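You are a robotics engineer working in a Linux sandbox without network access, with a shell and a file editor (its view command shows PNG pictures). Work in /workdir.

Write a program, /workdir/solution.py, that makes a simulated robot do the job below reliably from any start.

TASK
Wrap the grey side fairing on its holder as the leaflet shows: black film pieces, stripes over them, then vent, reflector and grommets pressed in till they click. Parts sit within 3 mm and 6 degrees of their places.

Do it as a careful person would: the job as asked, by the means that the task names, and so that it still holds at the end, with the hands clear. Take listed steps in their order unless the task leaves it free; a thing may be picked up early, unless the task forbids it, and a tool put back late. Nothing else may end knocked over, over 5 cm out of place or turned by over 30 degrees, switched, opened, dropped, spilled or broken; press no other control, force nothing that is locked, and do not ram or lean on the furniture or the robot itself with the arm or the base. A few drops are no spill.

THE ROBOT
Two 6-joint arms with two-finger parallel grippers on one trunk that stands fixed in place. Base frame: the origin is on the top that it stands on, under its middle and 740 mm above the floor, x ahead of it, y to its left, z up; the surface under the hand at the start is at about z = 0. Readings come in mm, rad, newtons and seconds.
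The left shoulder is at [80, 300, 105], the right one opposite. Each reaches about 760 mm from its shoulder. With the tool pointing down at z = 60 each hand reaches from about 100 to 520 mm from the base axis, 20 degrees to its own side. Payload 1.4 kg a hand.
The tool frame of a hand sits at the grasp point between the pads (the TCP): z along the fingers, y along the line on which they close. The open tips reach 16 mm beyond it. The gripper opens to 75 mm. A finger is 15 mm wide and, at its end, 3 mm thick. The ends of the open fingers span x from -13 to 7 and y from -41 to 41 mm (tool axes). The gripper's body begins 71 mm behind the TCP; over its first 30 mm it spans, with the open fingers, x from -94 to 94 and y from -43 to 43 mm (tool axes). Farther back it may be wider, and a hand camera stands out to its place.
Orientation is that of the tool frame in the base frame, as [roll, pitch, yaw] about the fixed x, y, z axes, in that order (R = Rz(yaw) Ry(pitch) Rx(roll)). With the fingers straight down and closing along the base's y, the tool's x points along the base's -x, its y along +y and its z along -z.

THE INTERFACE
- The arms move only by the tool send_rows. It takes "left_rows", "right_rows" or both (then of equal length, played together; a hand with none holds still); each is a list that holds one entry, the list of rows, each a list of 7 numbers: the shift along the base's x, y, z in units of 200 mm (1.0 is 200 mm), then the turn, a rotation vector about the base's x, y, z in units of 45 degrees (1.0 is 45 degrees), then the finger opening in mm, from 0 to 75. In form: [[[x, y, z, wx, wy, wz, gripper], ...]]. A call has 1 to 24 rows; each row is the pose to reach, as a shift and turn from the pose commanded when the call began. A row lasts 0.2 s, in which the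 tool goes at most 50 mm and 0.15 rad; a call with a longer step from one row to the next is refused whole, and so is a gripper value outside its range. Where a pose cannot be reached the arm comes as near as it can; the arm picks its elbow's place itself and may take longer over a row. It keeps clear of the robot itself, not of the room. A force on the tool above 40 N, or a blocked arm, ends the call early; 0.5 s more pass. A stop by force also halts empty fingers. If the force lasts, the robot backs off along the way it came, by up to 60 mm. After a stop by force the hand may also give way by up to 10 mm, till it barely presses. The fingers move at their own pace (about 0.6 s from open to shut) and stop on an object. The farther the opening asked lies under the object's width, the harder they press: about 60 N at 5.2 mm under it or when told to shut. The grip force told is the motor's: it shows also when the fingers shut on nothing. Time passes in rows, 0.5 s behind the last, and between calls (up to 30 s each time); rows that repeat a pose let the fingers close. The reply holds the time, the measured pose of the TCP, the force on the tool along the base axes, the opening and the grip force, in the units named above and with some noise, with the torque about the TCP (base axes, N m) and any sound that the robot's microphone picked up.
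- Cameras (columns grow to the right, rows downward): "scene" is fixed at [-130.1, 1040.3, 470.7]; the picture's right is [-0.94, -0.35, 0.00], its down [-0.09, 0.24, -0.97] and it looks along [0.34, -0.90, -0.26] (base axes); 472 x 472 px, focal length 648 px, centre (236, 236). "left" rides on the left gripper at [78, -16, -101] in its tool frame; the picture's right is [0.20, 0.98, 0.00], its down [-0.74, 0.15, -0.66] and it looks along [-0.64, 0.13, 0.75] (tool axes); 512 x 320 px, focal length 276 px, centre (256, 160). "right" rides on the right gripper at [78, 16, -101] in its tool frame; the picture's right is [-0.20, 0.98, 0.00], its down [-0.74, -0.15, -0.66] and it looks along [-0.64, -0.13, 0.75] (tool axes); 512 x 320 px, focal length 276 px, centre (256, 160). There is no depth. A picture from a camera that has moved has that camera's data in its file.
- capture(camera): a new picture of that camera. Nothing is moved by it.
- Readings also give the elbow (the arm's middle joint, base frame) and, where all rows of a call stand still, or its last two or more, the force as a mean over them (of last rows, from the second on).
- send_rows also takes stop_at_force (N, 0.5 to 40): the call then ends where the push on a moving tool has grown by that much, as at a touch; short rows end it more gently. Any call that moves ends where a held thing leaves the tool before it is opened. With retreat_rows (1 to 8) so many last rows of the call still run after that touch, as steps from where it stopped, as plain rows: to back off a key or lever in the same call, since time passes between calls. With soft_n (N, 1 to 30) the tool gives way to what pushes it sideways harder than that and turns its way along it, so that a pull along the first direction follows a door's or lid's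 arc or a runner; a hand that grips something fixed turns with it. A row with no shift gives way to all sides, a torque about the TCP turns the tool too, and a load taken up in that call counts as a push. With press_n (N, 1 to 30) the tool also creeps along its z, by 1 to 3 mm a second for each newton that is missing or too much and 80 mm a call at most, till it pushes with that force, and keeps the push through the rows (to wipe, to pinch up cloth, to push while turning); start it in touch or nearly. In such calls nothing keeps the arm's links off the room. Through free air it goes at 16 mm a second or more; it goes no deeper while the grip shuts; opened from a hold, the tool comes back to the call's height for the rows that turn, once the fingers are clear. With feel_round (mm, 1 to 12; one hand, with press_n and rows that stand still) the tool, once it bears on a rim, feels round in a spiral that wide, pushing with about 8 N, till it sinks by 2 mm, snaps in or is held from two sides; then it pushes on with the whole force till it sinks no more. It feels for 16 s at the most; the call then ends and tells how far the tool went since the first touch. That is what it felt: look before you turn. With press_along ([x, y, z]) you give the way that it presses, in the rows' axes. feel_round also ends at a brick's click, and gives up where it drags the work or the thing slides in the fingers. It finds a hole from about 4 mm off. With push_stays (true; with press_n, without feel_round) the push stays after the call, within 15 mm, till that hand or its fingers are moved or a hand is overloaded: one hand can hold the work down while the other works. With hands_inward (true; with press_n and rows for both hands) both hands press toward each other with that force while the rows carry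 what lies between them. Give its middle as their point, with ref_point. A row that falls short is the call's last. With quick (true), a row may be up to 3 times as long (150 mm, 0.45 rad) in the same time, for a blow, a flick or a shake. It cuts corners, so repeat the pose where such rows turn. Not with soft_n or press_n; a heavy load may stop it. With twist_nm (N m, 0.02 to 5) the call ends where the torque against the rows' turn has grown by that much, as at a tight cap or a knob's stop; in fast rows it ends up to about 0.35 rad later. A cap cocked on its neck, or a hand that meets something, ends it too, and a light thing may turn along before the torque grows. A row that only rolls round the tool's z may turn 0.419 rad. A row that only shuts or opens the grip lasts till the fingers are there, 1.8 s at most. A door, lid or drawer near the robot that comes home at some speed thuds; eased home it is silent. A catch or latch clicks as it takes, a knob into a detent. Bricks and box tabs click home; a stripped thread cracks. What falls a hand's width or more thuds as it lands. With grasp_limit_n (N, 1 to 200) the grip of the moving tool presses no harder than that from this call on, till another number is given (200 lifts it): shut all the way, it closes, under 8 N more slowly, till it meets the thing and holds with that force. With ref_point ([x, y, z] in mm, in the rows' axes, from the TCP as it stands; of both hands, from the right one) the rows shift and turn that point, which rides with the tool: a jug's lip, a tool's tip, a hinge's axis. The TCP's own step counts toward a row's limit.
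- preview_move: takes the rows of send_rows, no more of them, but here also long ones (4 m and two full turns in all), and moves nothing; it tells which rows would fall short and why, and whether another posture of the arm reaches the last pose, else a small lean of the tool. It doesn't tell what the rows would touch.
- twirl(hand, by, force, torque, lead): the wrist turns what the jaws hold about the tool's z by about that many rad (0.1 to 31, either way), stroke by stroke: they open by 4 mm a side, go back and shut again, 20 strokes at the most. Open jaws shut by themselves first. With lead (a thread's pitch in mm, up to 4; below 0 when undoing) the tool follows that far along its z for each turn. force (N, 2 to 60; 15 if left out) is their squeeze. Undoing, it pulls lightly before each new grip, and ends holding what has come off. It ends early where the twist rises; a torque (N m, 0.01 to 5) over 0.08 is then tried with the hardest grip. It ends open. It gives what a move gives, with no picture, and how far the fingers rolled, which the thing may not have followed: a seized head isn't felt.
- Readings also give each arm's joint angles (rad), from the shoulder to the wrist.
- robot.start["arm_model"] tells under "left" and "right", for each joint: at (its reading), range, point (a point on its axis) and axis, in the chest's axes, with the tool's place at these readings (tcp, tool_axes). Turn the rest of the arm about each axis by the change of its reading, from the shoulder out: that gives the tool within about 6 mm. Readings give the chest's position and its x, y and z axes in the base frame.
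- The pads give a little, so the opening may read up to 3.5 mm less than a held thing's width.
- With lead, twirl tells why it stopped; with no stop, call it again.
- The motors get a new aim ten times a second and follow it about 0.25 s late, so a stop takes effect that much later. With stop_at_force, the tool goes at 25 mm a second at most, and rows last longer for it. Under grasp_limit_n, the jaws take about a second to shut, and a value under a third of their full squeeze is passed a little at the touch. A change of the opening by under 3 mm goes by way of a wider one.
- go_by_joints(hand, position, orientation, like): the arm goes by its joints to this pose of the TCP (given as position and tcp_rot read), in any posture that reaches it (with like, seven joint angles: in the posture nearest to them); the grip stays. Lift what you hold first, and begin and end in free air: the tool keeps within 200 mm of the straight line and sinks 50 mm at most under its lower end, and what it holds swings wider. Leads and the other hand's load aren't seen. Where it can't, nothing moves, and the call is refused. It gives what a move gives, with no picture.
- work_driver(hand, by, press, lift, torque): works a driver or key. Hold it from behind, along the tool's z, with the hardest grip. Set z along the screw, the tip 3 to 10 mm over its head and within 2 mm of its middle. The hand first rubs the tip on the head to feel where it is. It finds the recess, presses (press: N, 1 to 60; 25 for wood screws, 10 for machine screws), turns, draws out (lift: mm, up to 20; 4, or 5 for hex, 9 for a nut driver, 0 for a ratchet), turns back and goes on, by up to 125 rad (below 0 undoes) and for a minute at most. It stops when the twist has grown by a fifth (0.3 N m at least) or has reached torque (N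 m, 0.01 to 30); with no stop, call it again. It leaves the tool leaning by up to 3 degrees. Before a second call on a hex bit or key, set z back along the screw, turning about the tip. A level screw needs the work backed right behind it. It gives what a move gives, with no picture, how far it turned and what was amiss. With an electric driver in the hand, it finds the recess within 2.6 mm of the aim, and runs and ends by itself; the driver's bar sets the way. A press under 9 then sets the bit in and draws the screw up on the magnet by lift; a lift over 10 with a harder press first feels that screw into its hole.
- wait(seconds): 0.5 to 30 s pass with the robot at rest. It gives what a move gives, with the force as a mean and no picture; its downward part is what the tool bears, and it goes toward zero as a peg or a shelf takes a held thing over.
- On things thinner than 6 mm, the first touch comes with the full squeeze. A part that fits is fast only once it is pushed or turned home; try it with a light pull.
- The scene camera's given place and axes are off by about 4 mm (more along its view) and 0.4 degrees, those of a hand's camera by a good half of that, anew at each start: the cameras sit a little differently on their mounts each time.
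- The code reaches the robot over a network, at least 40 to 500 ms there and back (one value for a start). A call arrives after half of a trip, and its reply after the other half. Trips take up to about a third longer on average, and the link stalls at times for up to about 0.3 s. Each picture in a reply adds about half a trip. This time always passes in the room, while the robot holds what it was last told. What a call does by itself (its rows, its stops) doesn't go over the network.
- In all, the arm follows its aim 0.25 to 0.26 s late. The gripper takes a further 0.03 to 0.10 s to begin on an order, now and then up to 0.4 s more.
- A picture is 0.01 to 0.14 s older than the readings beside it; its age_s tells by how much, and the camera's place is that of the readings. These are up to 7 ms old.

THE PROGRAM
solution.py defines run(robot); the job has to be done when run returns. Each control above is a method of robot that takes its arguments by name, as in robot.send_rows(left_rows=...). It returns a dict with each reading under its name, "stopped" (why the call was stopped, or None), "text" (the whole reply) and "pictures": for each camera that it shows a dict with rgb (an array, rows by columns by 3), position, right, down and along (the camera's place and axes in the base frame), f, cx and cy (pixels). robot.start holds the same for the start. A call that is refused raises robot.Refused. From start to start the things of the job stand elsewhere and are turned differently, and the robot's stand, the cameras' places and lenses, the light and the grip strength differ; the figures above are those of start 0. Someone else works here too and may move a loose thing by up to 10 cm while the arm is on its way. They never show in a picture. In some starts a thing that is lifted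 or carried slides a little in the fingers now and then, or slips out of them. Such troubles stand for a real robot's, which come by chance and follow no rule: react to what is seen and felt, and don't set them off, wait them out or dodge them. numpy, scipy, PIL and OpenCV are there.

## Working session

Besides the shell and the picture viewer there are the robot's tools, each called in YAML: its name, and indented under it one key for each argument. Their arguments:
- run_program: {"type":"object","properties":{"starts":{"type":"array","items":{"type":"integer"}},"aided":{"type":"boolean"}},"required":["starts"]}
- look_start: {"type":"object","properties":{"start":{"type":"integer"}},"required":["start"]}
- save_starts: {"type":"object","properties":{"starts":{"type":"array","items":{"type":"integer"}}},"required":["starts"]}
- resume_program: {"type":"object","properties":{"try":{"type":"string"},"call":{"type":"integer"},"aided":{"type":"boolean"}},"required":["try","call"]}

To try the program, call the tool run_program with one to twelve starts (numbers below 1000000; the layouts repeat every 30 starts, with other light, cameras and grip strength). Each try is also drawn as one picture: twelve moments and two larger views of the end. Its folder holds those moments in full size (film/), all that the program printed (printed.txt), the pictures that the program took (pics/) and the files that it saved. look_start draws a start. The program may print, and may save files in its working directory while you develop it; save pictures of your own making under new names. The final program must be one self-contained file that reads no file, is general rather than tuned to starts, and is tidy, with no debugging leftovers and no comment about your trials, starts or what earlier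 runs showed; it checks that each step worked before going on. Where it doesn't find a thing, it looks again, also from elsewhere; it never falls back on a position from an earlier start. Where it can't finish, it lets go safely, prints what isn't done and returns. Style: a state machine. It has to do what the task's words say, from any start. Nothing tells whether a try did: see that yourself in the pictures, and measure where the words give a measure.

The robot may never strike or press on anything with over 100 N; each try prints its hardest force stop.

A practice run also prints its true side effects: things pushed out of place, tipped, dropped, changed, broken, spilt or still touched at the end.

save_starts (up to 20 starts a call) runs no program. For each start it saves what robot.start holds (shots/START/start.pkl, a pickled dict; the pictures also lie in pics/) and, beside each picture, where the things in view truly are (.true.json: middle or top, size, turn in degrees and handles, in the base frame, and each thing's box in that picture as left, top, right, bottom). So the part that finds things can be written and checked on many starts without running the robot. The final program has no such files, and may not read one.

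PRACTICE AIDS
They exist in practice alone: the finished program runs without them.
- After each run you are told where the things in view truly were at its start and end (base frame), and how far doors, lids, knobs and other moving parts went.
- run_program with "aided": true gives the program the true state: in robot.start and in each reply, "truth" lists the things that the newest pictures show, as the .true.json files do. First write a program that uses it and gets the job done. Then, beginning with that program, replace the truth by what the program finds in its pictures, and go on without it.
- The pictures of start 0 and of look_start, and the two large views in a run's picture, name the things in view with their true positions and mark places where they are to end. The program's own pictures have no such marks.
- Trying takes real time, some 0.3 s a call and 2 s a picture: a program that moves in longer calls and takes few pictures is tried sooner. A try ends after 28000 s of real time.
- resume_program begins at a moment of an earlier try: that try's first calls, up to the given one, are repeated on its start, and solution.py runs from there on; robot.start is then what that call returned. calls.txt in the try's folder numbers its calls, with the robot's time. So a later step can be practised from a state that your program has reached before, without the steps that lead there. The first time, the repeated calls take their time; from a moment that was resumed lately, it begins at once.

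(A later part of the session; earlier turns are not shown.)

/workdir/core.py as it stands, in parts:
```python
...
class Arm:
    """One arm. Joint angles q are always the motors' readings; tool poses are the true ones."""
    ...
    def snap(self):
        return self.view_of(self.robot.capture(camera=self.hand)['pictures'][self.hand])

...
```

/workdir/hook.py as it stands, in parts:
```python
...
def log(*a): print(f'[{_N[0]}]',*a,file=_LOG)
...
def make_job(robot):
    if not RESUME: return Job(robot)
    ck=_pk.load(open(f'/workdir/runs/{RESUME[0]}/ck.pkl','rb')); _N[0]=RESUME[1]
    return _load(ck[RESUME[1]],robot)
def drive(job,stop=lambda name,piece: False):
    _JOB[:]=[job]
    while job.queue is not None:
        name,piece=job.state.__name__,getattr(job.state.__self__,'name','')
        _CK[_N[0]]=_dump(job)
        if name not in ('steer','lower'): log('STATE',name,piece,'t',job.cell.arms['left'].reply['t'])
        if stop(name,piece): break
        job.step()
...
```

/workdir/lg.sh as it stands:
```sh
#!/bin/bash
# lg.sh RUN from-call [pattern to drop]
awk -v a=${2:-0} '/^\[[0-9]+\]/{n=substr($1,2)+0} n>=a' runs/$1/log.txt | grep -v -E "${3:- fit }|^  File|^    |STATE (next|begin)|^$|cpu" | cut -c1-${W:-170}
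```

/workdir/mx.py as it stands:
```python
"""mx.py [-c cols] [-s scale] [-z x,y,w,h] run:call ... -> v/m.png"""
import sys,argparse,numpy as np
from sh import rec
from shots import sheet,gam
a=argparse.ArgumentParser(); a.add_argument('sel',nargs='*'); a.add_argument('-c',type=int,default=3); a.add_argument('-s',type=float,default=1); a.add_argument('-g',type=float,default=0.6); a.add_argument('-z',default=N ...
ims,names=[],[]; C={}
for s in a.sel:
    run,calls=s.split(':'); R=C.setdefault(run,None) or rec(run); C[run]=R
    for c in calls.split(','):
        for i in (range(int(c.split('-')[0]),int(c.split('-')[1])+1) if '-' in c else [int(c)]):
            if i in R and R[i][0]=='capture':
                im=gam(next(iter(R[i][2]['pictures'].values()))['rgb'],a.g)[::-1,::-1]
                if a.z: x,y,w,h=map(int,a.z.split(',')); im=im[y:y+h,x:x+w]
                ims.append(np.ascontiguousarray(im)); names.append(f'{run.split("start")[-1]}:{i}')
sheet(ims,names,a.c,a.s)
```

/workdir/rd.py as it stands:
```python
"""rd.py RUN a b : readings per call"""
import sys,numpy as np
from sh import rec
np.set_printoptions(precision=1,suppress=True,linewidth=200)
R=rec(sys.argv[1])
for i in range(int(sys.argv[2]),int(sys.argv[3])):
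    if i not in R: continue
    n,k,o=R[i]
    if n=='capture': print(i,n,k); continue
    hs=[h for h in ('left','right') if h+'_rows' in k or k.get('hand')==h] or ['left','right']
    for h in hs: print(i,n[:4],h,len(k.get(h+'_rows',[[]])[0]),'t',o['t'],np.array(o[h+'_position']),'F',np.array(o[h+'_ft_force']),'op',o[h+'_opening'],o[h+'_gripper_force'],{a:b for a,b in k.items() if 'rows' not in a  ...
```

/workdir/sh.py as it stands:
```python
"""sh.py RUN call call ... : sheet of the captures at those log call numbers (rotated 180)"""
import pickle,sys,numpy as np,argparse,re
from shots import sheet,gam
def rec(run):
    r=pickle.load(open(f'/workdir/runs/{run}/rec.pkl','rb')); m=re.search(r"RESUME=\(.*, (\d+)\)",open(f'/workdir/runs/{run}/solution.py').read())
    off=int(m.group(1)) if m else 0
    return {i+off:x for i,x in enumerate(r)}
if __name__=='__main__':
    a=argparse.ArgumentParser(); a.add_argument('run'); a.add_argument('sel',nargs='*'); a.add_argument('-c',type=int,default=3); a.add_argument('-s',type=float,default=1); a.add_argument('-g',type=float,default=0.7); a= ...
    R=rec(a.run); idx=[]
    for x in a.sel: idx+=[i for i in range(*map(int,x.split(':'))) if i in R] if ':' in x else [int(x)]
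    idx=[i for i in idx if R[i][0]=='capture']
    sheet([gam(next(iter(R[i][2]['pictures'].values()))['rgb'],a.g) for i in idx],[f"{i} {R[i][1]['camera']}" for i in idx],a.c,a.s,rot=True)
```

View /workdir/v/m.png

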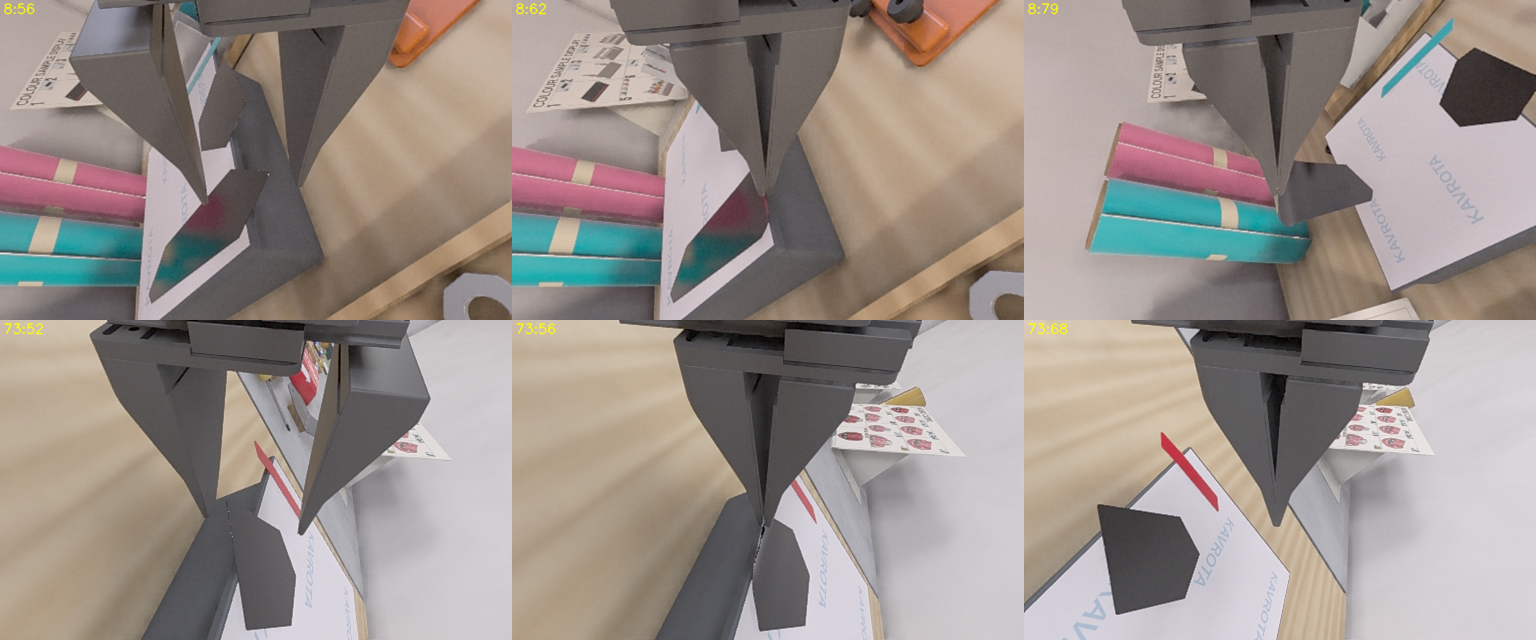

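```bash
cd /workdir && grep -E "STATE (peel|carry)" runs/055_start{8,73,61,39,13,69}/log.txt; cat x_tilt.py | head -30; cat build.py
```

```text
runs/055_start8/log.txt:[62] STATE peel long film t 128.2
runs/055_start8/log.txt:[79] STATE carry long film t 152.6
runs/055_start73/log.txt:[56] STATE peel pointed film t 115.1
runs/055_start61/log.txt:[61] STATE peel pointed film t 134.1
runs/055_start61/log.txt:[73] STATE carry pointed film t 147.9
runs/055_start61/log.txt:[129] STATE peel short film t 283.8
runs/055_start61/log.txt:[143] STATE carry short film t 301.8
runs/055_start61/log.txt:[190] STATE peel long film t 423.3
runs/055_start61/log.txt:[200] STATE carry long film t 437.0
runs/055_start39/log.txt:[59] STATE peel tapered film t 135.9
runs/055_start39/log.txt:[78] STATE carry tapered film t 162.8
runs/055_start39/log.txt:[148] STATE peel red stripe t 326.1
runs/055_start39/log.txt:[158] STATE carry red stripe t 335.4
runs/055_start39/log.txt:[207] STATE peel pointed film t 436.6
runs/055_start39/log.txt:[219] STATE carry pointed film t 448.5
runs/055_start13/log.txt:[58] STATE peel long film t 119.2
runs/055_start13/log.txt:[72] STATE carry long film t 136.3
runs/055_start13/log.txt:[130] STATE peel teal stripe t 269.0
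runs/055_start13/log.txt:[140] STATE carry teal stripe t 278.5
runs/055_start13/log.txt:[185] STATE peel short film t 362.9
runs/055_start13/log.txt:[201] STATE carry short film t 382.1
runs/055_start69/log.txt:[62] STATE peel pointed film t 124.4
runs/055_start69/log.txt:[74] STATE carry pointed film t 135.2
runs/055_start69/log.txt:[127] STATE peel short film t 259.6
runs/055_start69/log.txt:[141] STATE carry short film t 274.6
runs/055_start69/log.txt:[186] STATE peel long film t 377.0
runs/055_start69/log.txt:[196] STATE carry long film t 387.4

@dev
def run(robot):
    job=make_job(robot); w=job.work; a=w.holder; f=w.film
    tab=job.cell.blocks[a.hand]@f.on_liner@shift(f.hold)
    def pose(p,up):
        p=deg(p); return tab@shift(f.hinge*vec(1-np.cos(p),0,np.sin(p))+vec(up*up/45,0,up))@pinch_poses(w.side,w.skew,p,0)
    def show(s):
        T=inv(tab)@a.tool@inv(pinch_poses(w.side,w.skew,0,0)); print(s,place(T).round(1),np.degrees(rotvec(T)).round(1),'lag',(a.lag()@tab[:3,:3]).round(1))
    for p in (35,45,55,62,70,78):
        if not np.isfinite(a.strain(pose(p,7)[None],SHUT)[0]): print('no',p); break
        last=p
        a.follow(a.solve(pose(p,7)[None]),pace=10,rest=1,in_air=False); show(p)
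    for up in (11,16,20):
        a.follow(a.solve(pose(last,up)[None]),pace=6,rest=1,in_air=False); show(up)
    a.snap()
"""build.py [final | dev x_foo.py [RUN CALL]]"""
import glob,sys
src=''.join(open(f).read() for f in sorted(glob.glob('/workdir/src/*.py'))).rstrip()+'\n'
open('/workdir/core.py','w').write(src)
a=sys.argv
if len(a)>1:
    res=f'RESUME={(a[3],int(a[4])) if len(a)>4 else None}\n'
    open('/workdir/solution.py','w').write(src if a[1]=='final' else src+'\n\n'+res+open('/workdir/hook.py').read()+'\n'+open(a[2]).read())
```

```bash
cd /workdir && ls -d runs/053* runs/054*; cat > x_ease.py <<'E'

@dev
def run(robot):
    global RESUME
    import os,re
    n=int(re.search(r'start(\d+)',os.getcwd()).group(1))
    RESUME={8:('055_start8',62),73:('055_start73',56),61:('055_start61',129),39:('055_start39',207),13:('055_start13',185)}[n]
    job=make_job(robot); w=job.work; a=w.holder
    f=Arm.set_grip
    def g(s,grip,**k):
        if grip==3: s.snap(); log('before ease',s.opening)
        f(s,grip,**k); log('grip',grip,s.opening)
        if grip==3: s.snap()
    Arm.set_grip=g
    drive(job,lambda name,piece: name=='carry')
E
python3 build.py dev x_ease.py
```

```text
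runs/053_start73
runs/054_start6
```

resume_program:
  try: "055_start8"
  call: 62

```text
start 8: the program ran to its end; ended at 149 s after 17 calls; force stops 0; side effects: wp front is still touched; picture: runs/056_start8/film.png
truly, at the start (base frame, mm): long black film piece middle [435.0, -303.0, 70.0], turned 174.0 degrees; teal vinyl stripe middle [386.0, -456.0, 70.0], turned 174.0 degrees; tapered black film piece middle [458.0, 176.0, 70.0], turned 3.0 degrees; red vinyl stripe middle [412.0, 335.0, 70.0], turned 3.0 degrees; pointed black film piece middle [414.0, 258.0, 70.0], turned 3.0 degrees; short black film piece middle [375.0, -378.0, 70.0], turned 174.0 degrees; black vent grille middle [227.0, 146.0, 10.0], turned 43.0 degrees; orange reflector middle [538.0, 67.0, 10.0], turned 32.0 degrees; rubber grommet middle [263.0, -359.0, 18.0], turned 33.0 degrees; rubber grommet middle [273.0, -411.0, 13.0], turned -47.0 degrees; rubber grommet middle [556.0, -523.0, 9.0], turned 159.0 degrees; liner block middle [484.0, 255.0, 35.0], turned -87.0 degrees; orange felt squeegee middle [241.0, -377.0, 5.0], turned -98.0 degrees; stepped side panel middle [394.0, -570.0, 64.0], turned -90.0 degrees; slotted rack middle [385.0, -615.0, 9.0], turned -90.0 degrees; stepped side panel middle [394.0, -615.0, 64.0], turned -90.0 degrees
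truly, at the end (base frame, mm): long black film piece middle [482.0, -328.0, 174.0], turned 109.0 degrees; teal vinyl stripe middle [386.0, -455.0, 70.0], turned 174.0 degrees; tapered black film piece middle [458.0, 176.0, 70.0], turned 3.0 degrees; red vinyl stripe middle [412.0, 335.0, 70.0], turned 3.0 degrees; pointed black film piece middle [414.0, 258.0, 70.0], turned 3.0 degrees; short black film piece middle [376.0, -378.0, 70.0], turned 174.0 degrees; black vent grille middle [227.0, 146.0, 10.0], turned 43.0 degrees; orange reflector middle [538.0, 67.0, 10.0], turned 32.0 degrees; rubber grommet middle [263.0, -359.0, 18.0], turned 33.0 degrees; rubber grommet middle [273.0, -411.0, 13.0], turned -47.0 degrees; rubber grommet middle [556.0, -523.0, 9.0], turned 159.0 degrees; liner block middle [452.0, -378.0, 35.0], turned -96.0 degrees; liner block middle [484.0, 255.0, 35.0], turned -87.0 degrees; teal vinyl roll middle [711.0, -458.0, 153.0], turned -120.0 degrees; fittings board middle [475.0, -80.0, 8.0], turned -90.0 degrees; orange felt squeegee middle [241.0, -377.0, 5.0], turned -98.0 degrees
```

resume_program:
  try: "055_start73"
  call: 56

```text
start 73: the program ran to its end; ended at 128 s after 14 calls; force stops 0; side effects: wp nose is still touched; picture: runs/057_start73/film.png
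truly, at the start (base frame, mm): long black film piece middle [407.0, -217.0, 70.0], turned 177.0 degrees; teal vinyl stripe middle [366.0, -372.0, 70.0], turned 177.0 degrees; tapered black film piece middle [400.0, 248.0, 70.0], turned 4.0 degrees; red vinyl stripe middle [352.0, 406.0, 70.0], turned 4.0 degrees; pointed black film piece middle [356.0, 330.0, 70.0], turned 4.0 degrees; short black film piece middle [350.0, -295.0, 70.0], turned 177.0 degrees; black vent grille middle [149.0, 255.0, 10.0], turned 45.0 degrees; orange reflector middle [535.0, 70.0, 10.0], turned -136.0 degrees; rubber grommet middle [248.0, 195.0, 9.0], turned 51.0 degrees; rubber grommet middle [430.0, 86.0, 9.0], turned 29.0 degrees; rubber grommet middle [522.0, -113.0, 9.0], turned 31.0 degrees; liner block middle [426.0, 327.0, 35.0], turned -86.0 degrees; liner block middle [427.0, -291.0, 35.0], turned -93.0 degrees; orange felt squeegee middle [262.0, -289.0, 5.0], turned -61.0 degrees; stepped side panel middle [394.0, -470.0, 64.0], turned -90.0 degrees; stepped side panel middle [394.0, -515.0, 64.0], turned -90.0 degrees
truly, at the end (base frame, mm): long black film piece middle [407.0, -217.0, 70.0], turned 177.0 degrees; teal vinyl stripe middle [366.0, -372.0, 70.0], turned 177.0 degrees; tapered black film piece middle [400.0, 248.0, 70.0], turned 4.0 degrees; red vinyl stripe middle [352.0, 406.0, 70.0], turned 4.0 degrees; pointed black film piece middle [396.0, 333.0, 136.0], turned 4.0 degrees; short black film piece middle [350.0, -295.0, 70.0], turned 177.0 degrees; orange reflector middle [535.0, 70.0, 10.0], turned -136.0 degrees; rubber grommet middle [248.0, 195.0, 9.0], turned 51.0 degrees; rubber grommet middle [430.0, 86.0, 9.0], turned 29.0 degrees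; rubber grommet middle [522.0, -113.0, 9.0], turned 31.0 degrees; liner block middle [426.0, 327.0, 35.0], turned -86.0 degrees; stepped side panel middle [394.0, -470.0, 64.0], turned -90.0 degrees; liner block middle [427.0, -291.0, 35.0], turned -93.0 degrees; stepped side panel middle [394.0, -515.0, 64.0], turned -90.0 degrees; orange felt squeegee middle [262.0, -289.0, 5.0], turned -61.0 degrees; slotted rack middle [385.0, -515.0, 9.0], turned -90.0 degrees
```

resume_program:
  try: "055_start61"
  call: 129

```text
start 61: the program ran to its end; ended at 304 s after 16 calls; force stops 0; side effects: wp tail is still touched; picture: runs/058_start61/film.png
truly, at the start (base frame, mm): long black film piece middle [424.0, -187.0, 70.0], turned -177.0 degrees; teal vinyl stripe middle [401.0, -346.0, 70.0], turned -177.0 degrees; tapered black film piece middle [387.0, 330.0, 70.0], turned -18.0 degrees; red vinyl stripe middle [400.0, 491.0, 70.0], turned -18.0 degrees; pointed black film piece middle [380.0, 416.0, 70.0], turned -18.0 degrees; short black film piece middle [375.0, -270.0, 70.0], turned -177.0 degrees; black vent grille middle [536.0, 139.0, 10.0], turned 104.0 degrees; orange reflector middle [250.0, -118.0, 10.0], turned -18.0 degrees; rubber grommet middle [237.0, -228.0, 13.0], turned 106.0 degrees; rubber grommet middle [536.0, -78.0, 9.0], turned -60.0 degrees; liner block middle [453.0, -259.0, 35.0], turned -87.0 degrees; liner block middle [439.0, 390.0, 35.0], turned -108.0 degrees; stepped side panel middle [394.0, -420.0, 64.0], turned -90.0 degrees; stepped side panel middle [394.0, -465.0, 64.0], turned -90.0 degrees; orange felt squeegee middle [244.0, -243.0, 5.0], turned -82.0 degrees; slotted rack middle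 [385.0, -465.0, 9.0], turned -90.0 degrees
truly, at the end (base frame, mm): long black film piece middle [422.0, -187.0, 70.0], turned -177.0 degrees; teal vinyl stripe middle [400.0, -346.0, 70.0], turned -177.0 degrees; tapered black film piece middle [387.0, 330.0, 70.0], turned -18.0 degrees; red vinyl stripe middle [400.0, 491.0, 70.0], turned -18.0 degrees; pointed black film piece middle [314.0, 152.0, 35.0], turned -89.0 degrees; short black film piece middle [410.0, -268.0, 132.0], turned -175.0 degrees; black vent grille middle [536.0, 139.0, 10.0], turned 104.0 degrees; rubber grommet middle [329.0, -137.0, 9.0], turned -169.0 degrees; rubber grommet middle [536.0, -78.0, 9.0], turned -60.0 degrees; liner block middle [452.0, -259.0, 35.0], turned -87.0 degrees; stepped side panel middle [394.0, -420.0, 64.0], turned -90.0 degrees; liner block middle [439.0, 390.0, 35.0], turned -108.0 degrees; stepped side panel middle [394.0, -465.0, 64.0], turned -90.0 degrees; slotted rack middle [385.0, -465.0, 9.0], turned -90.0 degrees; teal header sign middle [385.0, -510.0, 40.0], turned 0.0 degrees; teal vinyl roll middle [711.0, -308.0, 153.0], turned -120.0 degrees
```

```bash
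cd /workdir && cat runs/05[678]*/log.txt | grep -v fit; python3 mx.py -c 3 -s 1 056_start8:77,79,81 057_start73:66,68,70 058_start61:141,143,145 2>&1 | tail -3
```

```text
[62] STATE peel long film t 128.2
[67] rock_loose True lag 1.8
[75] before ease 0.0
[76] grip 3 2.0
[78] grip 0 0.0
[79] lags [3, 6, 2, 2, 2, 1, 2, 3, 0]
[79] STATE carry long film t 149.0
[79] cpu 0.91155319
[56] STATE peel pointed film t 115.1
[66] before ease 0.3
[67] grip 3 2.5
[69] grip 0 0.3
[70] lags [0, 0, 0, 1, 0, 0, 1, 2, 0]
[70] STATE carry pointed film t 127.8
[70] cpu 0.759406395
[129] STATE peel short film t 283.8
[132] rock_loose True lag 0.4
[141] before ease 0.4
[142] grip 3 2.5
[144] grip 0 0.4
[145] lags [9, 2, 1, 2, 2, 2, 1, 1, 1]
[145] STATE carry short film t 303.1
[145] cpu 0.9046407839999999
  File "/workdir/shots.py", line 8, in sheet
    h=max(i.shape[0] for i in ims); w=max(i.shape[1] for i in ims); cols=min(cols,len(ims)); rows=(len(ims)+cols-1)//cols
ValueError: max() iterable argument is empty
```

```bash
cd /workdir && cat sh.py mx.py; ls runs/056_start8/pics runs/057_start73/pics runs/058_start61/pics
```

```text
"""sh.py RUN call call ... : sheet of the captures at those log call numbers (rotated 180)"""
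import pickle,sys,numpy as np,argparse,re
from shots import sheet,gam
def rec(run):
    r=pickle.load(open(f'/workdir/runs/{run}/rec.pkl','rb')); m=re.search(r"RESUME=\(.*, (\d+)\)",open(f'/workdir/runs/{run}/solution.py').read())
    off=int(m.group(1)) if m else 0
    return {i+off:x for i,x in enumerate(r)}
if __name__=='__main__':
    a=argparse.ArgumentParser(); a.add_argument('run'); a.add_argument('sel',nargs='*'); a.add_argument('-c',type=int,default=3); a.add_argument('-s',type=float,default=1); a.add_argument('-g',type=float,default=0.7); a=a.parse_args()
    R=rec(a.run); idx=[]
    for x in a.sel: idx+=[i for i in range(*map(int,x.split(':'))) if i in R] if ':' in x else [int(x)]
    idx=[i for i in idx if R[i][0]=='capture']
    sheet([gam(next(iter(R[i][2]['pictures'].values()))['rgb'],a.g) for i in idx],[f"{i} {R[i][1]['camera']}" for i in idx],a.c,a.s,rot=True)
"""mx.py [-c cols] [-s scale] [-z x,y,w,h] run:call ... -> v/m.png"""
import sys,argparse,numpy as np
from sh import rec
from shots import sheet,gam
a=argparse.ArgumentParser(); a.add_argument('sel',nargs='*'); a.add_argument('-c',type=int,default=3); a.add_argument('-s',type=float,default=1); a.add_argument('-g',type=float,default=0.6); a.add_argument('-z',default=None); a=a.parse_args()
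ims,names=[],[]; C={}
for s in a.sel:
    run,calls=s.split(':'); R=C.setdefault(run,None) or rec(run); C[run]=R
    for c in calls.split(','):
        for i in (range(int(c.split('-')[0]),int(c.split('-')[1])+1) if '-' in c else [int(c)]):
            if i in R and R[i][0]=='capture':
                im=gam(next(iter(R[i][2]['pictures'].values()))['rgb'],a.g)[::-1,::-1]
                if a.z: x,y,w,h=map(int,a.z.split(',')); im=im[y:y+h,x:x+w]
                ims.append(np.ascontiguousarray(im)); names.append(f'{run.split("start")[-1]}:{i}')
sheet(ims,names,a.c,a.s)
runs/056_start8/pics:
078_right.json
078_right.png
093_right.json
093_right.png
096_right.json
096_right.png
098_right.json
098_right.png

runs/057_start73/pics:
072_left.json
072_left.png
083_left.json
083_left.png
086_left.json
086_left.png
088_left.json
088_left.png

runs/058_start61/pics:
158_right.json
158_right.png
171_right.json
171_right.png
173_right.json
173_right.png
176_right.json
176_right.png
```

```bash
cd /workdir && python3 mx.py -c 3 -s 1 056_start8:1-30 057_start73:1-30 058_start61:1-30 2>&1 | tail -3
```

```text
(no output)
```

View /workdir/v/m.png

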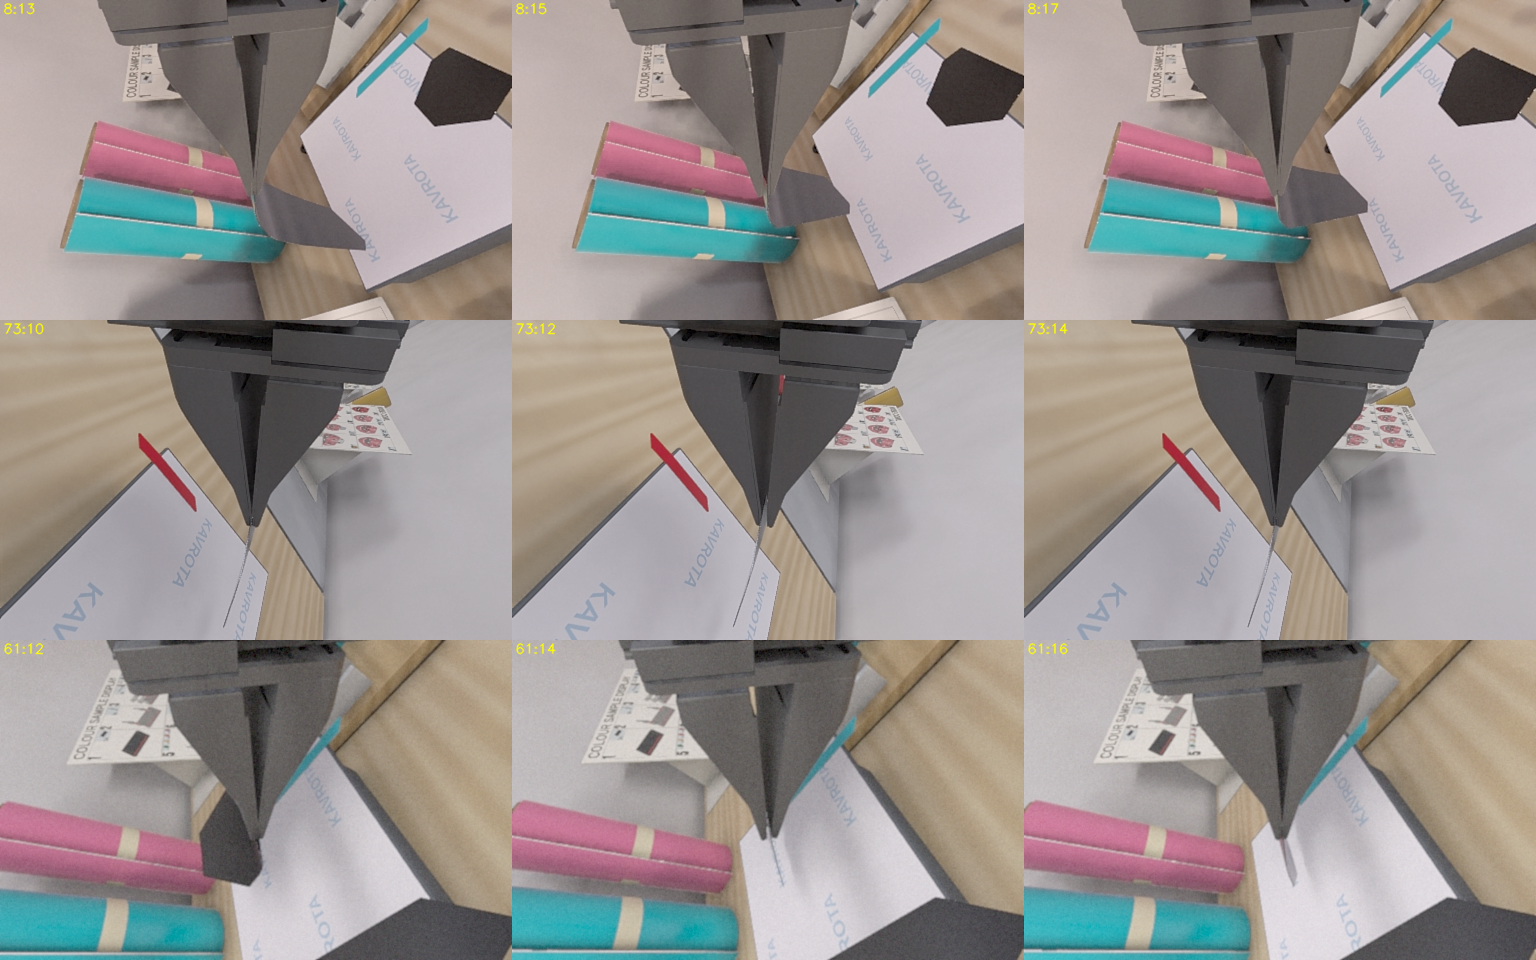

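```bash
cd /workdir && W=150 ./lg.sh 055_start51 121 "fit " | head -9; W=150 ./lg.sh 055_start55 127 "fit " | head -9; python3 rd.py 055_start51 124 136;  python3 rd.py 055_start55 130 140; python3 mx.py -c 3 -s 1.5 -z 100,60,340,240 055_start51:125-140 055_start55:131-145
```

```text
[121] plan red stripe pitch [50. 40. 35. 35. 35. 35. 35. 35.] roll [1. 0. 0. 0. 0. 0. 0. 0.] skew 5 side 1 angle 70
[123] see_block True moved [-2.63 -2.59 -5.06] tool off [-14.43   4.    23.54]
[123] STATE pinch red stripe t 288.4
[125] see_block True moved [ 0.44  0.88 -0.4 ] tool off [-0.54 -2.54  0.55]
[130] STATE peel red stripe t 298.7
[140] Traceback (most recent call last):
<run_path>.Trouble: the red stripe is still on its liner
[127] plan red stripe pitch [55. 45. 40. 35. 25. 25. 25. 25.] roll [0. 0. 0. 0. 0. 0. 0. 0.] skew 5 side 1 angle 70
[129] see_block True moved [ 0.66 -4.59 -1.56] tool off [-15.53   3.47  20.78]
[129] STATE pinch red stripe t 294.6
[131] see_block True moved [-0.1   0.98  0.15] tool off [ 0.26 -1.37 -0.71]
[135] STATE peel red stripe t 303.5
[145] Traceback (most recent call last):
<run_path>.Trouble: the red stripe is still on its liner
124 send left 6 t 290.8 [257.9 286.8  90.4] F [-0.7 -0.4  0.9] op 44.1 0.1 {} 
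125 capture {'camera': 'left'}
126 send left 5 t 292.9 [265.3 293.2  80.4] F [ 0.9 -0.2  0. ] op 44.1 0.0 {} 
127 send left 10 t 296.2 [257.9 289.1  91.1] F [-0.9  1.3  0. ] op 3.6 0.2 {} 
128 send left 3 t 297.6 [257.2 288.7  89.1] F [ 1.2  0.2 -0.7] op 3.6 0.1 {} 
129 send left 2 t 298.7 [257.2 288.9  89.1] F [0.6 0.3 0.5] op 0.0 40.8 {} 
130 capture {'camera': 'left'}
131 send left 3 t 300.5 [262.4 292.2 100.7] F [ 0.6  0.9 -0.8] op 0.0 40.9 {} 
132 send left 1 t 301.4 [263.1 291.8 102.2] F [ 0.5 -0.5 -0.2] op 0.0 41.2 {} 
133 send left 1 t 302.4 [264.  292.7 103. ] F [ 0.1  0.  -0.5] op 0.0 41.4 {} 
134 send left 1 t 303.3 [265.  293.  104.4] F [ 0.6 -0.2  0.2] op 0.0 41.4 {} 
135 send left 2 t 304.4 [267.4 294.6 105.7] F [-0.4 -0.9 -0.2] op 0.0 40.3 {} 
130 send left 6 t 296.9 [231.7 357.3 103.1] F [1.1 0.4 1.1] op 43.9 0.0 {} 
131 capture {'camera': 'left'}
132 send left 5 t 299.1 [236.8 364.   93.9] F [-0.5 -1.   0.2] op 43.9 0.1 {} 
133 send left 10 t 302.4 [231.2 357.8 104.2] F [-0.3  0.  -0.1] op 3.8 0.0 {} 
134 send left 2 t 303.5 [231.2 358.  104.2] F [-0.5 -0.5 -0.1] op 0.0 44.4 {} 
135 capture {'camera': 'left'}
136 send left 2 t 305.0 [234.2 361.5 114.1] F [-0.3  0.2 -0.8] op 0.0 44.8 {} 
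137 send left 1 t 305.9 [234.5 361.6 116.1] F [ 0.3 -0.5  0.6] op 0.0 44.6 {} 
138 send left 1 t 306.7 [235.2 362.3 116.6] F [-1.2  0.6 -0.6] op 0.0 44.6 {} 
139 send left 1 t 307.7 [235.8 362.8 117.6] F [1.4 0.1 1.4] op 0.0 44.6 {} 
```

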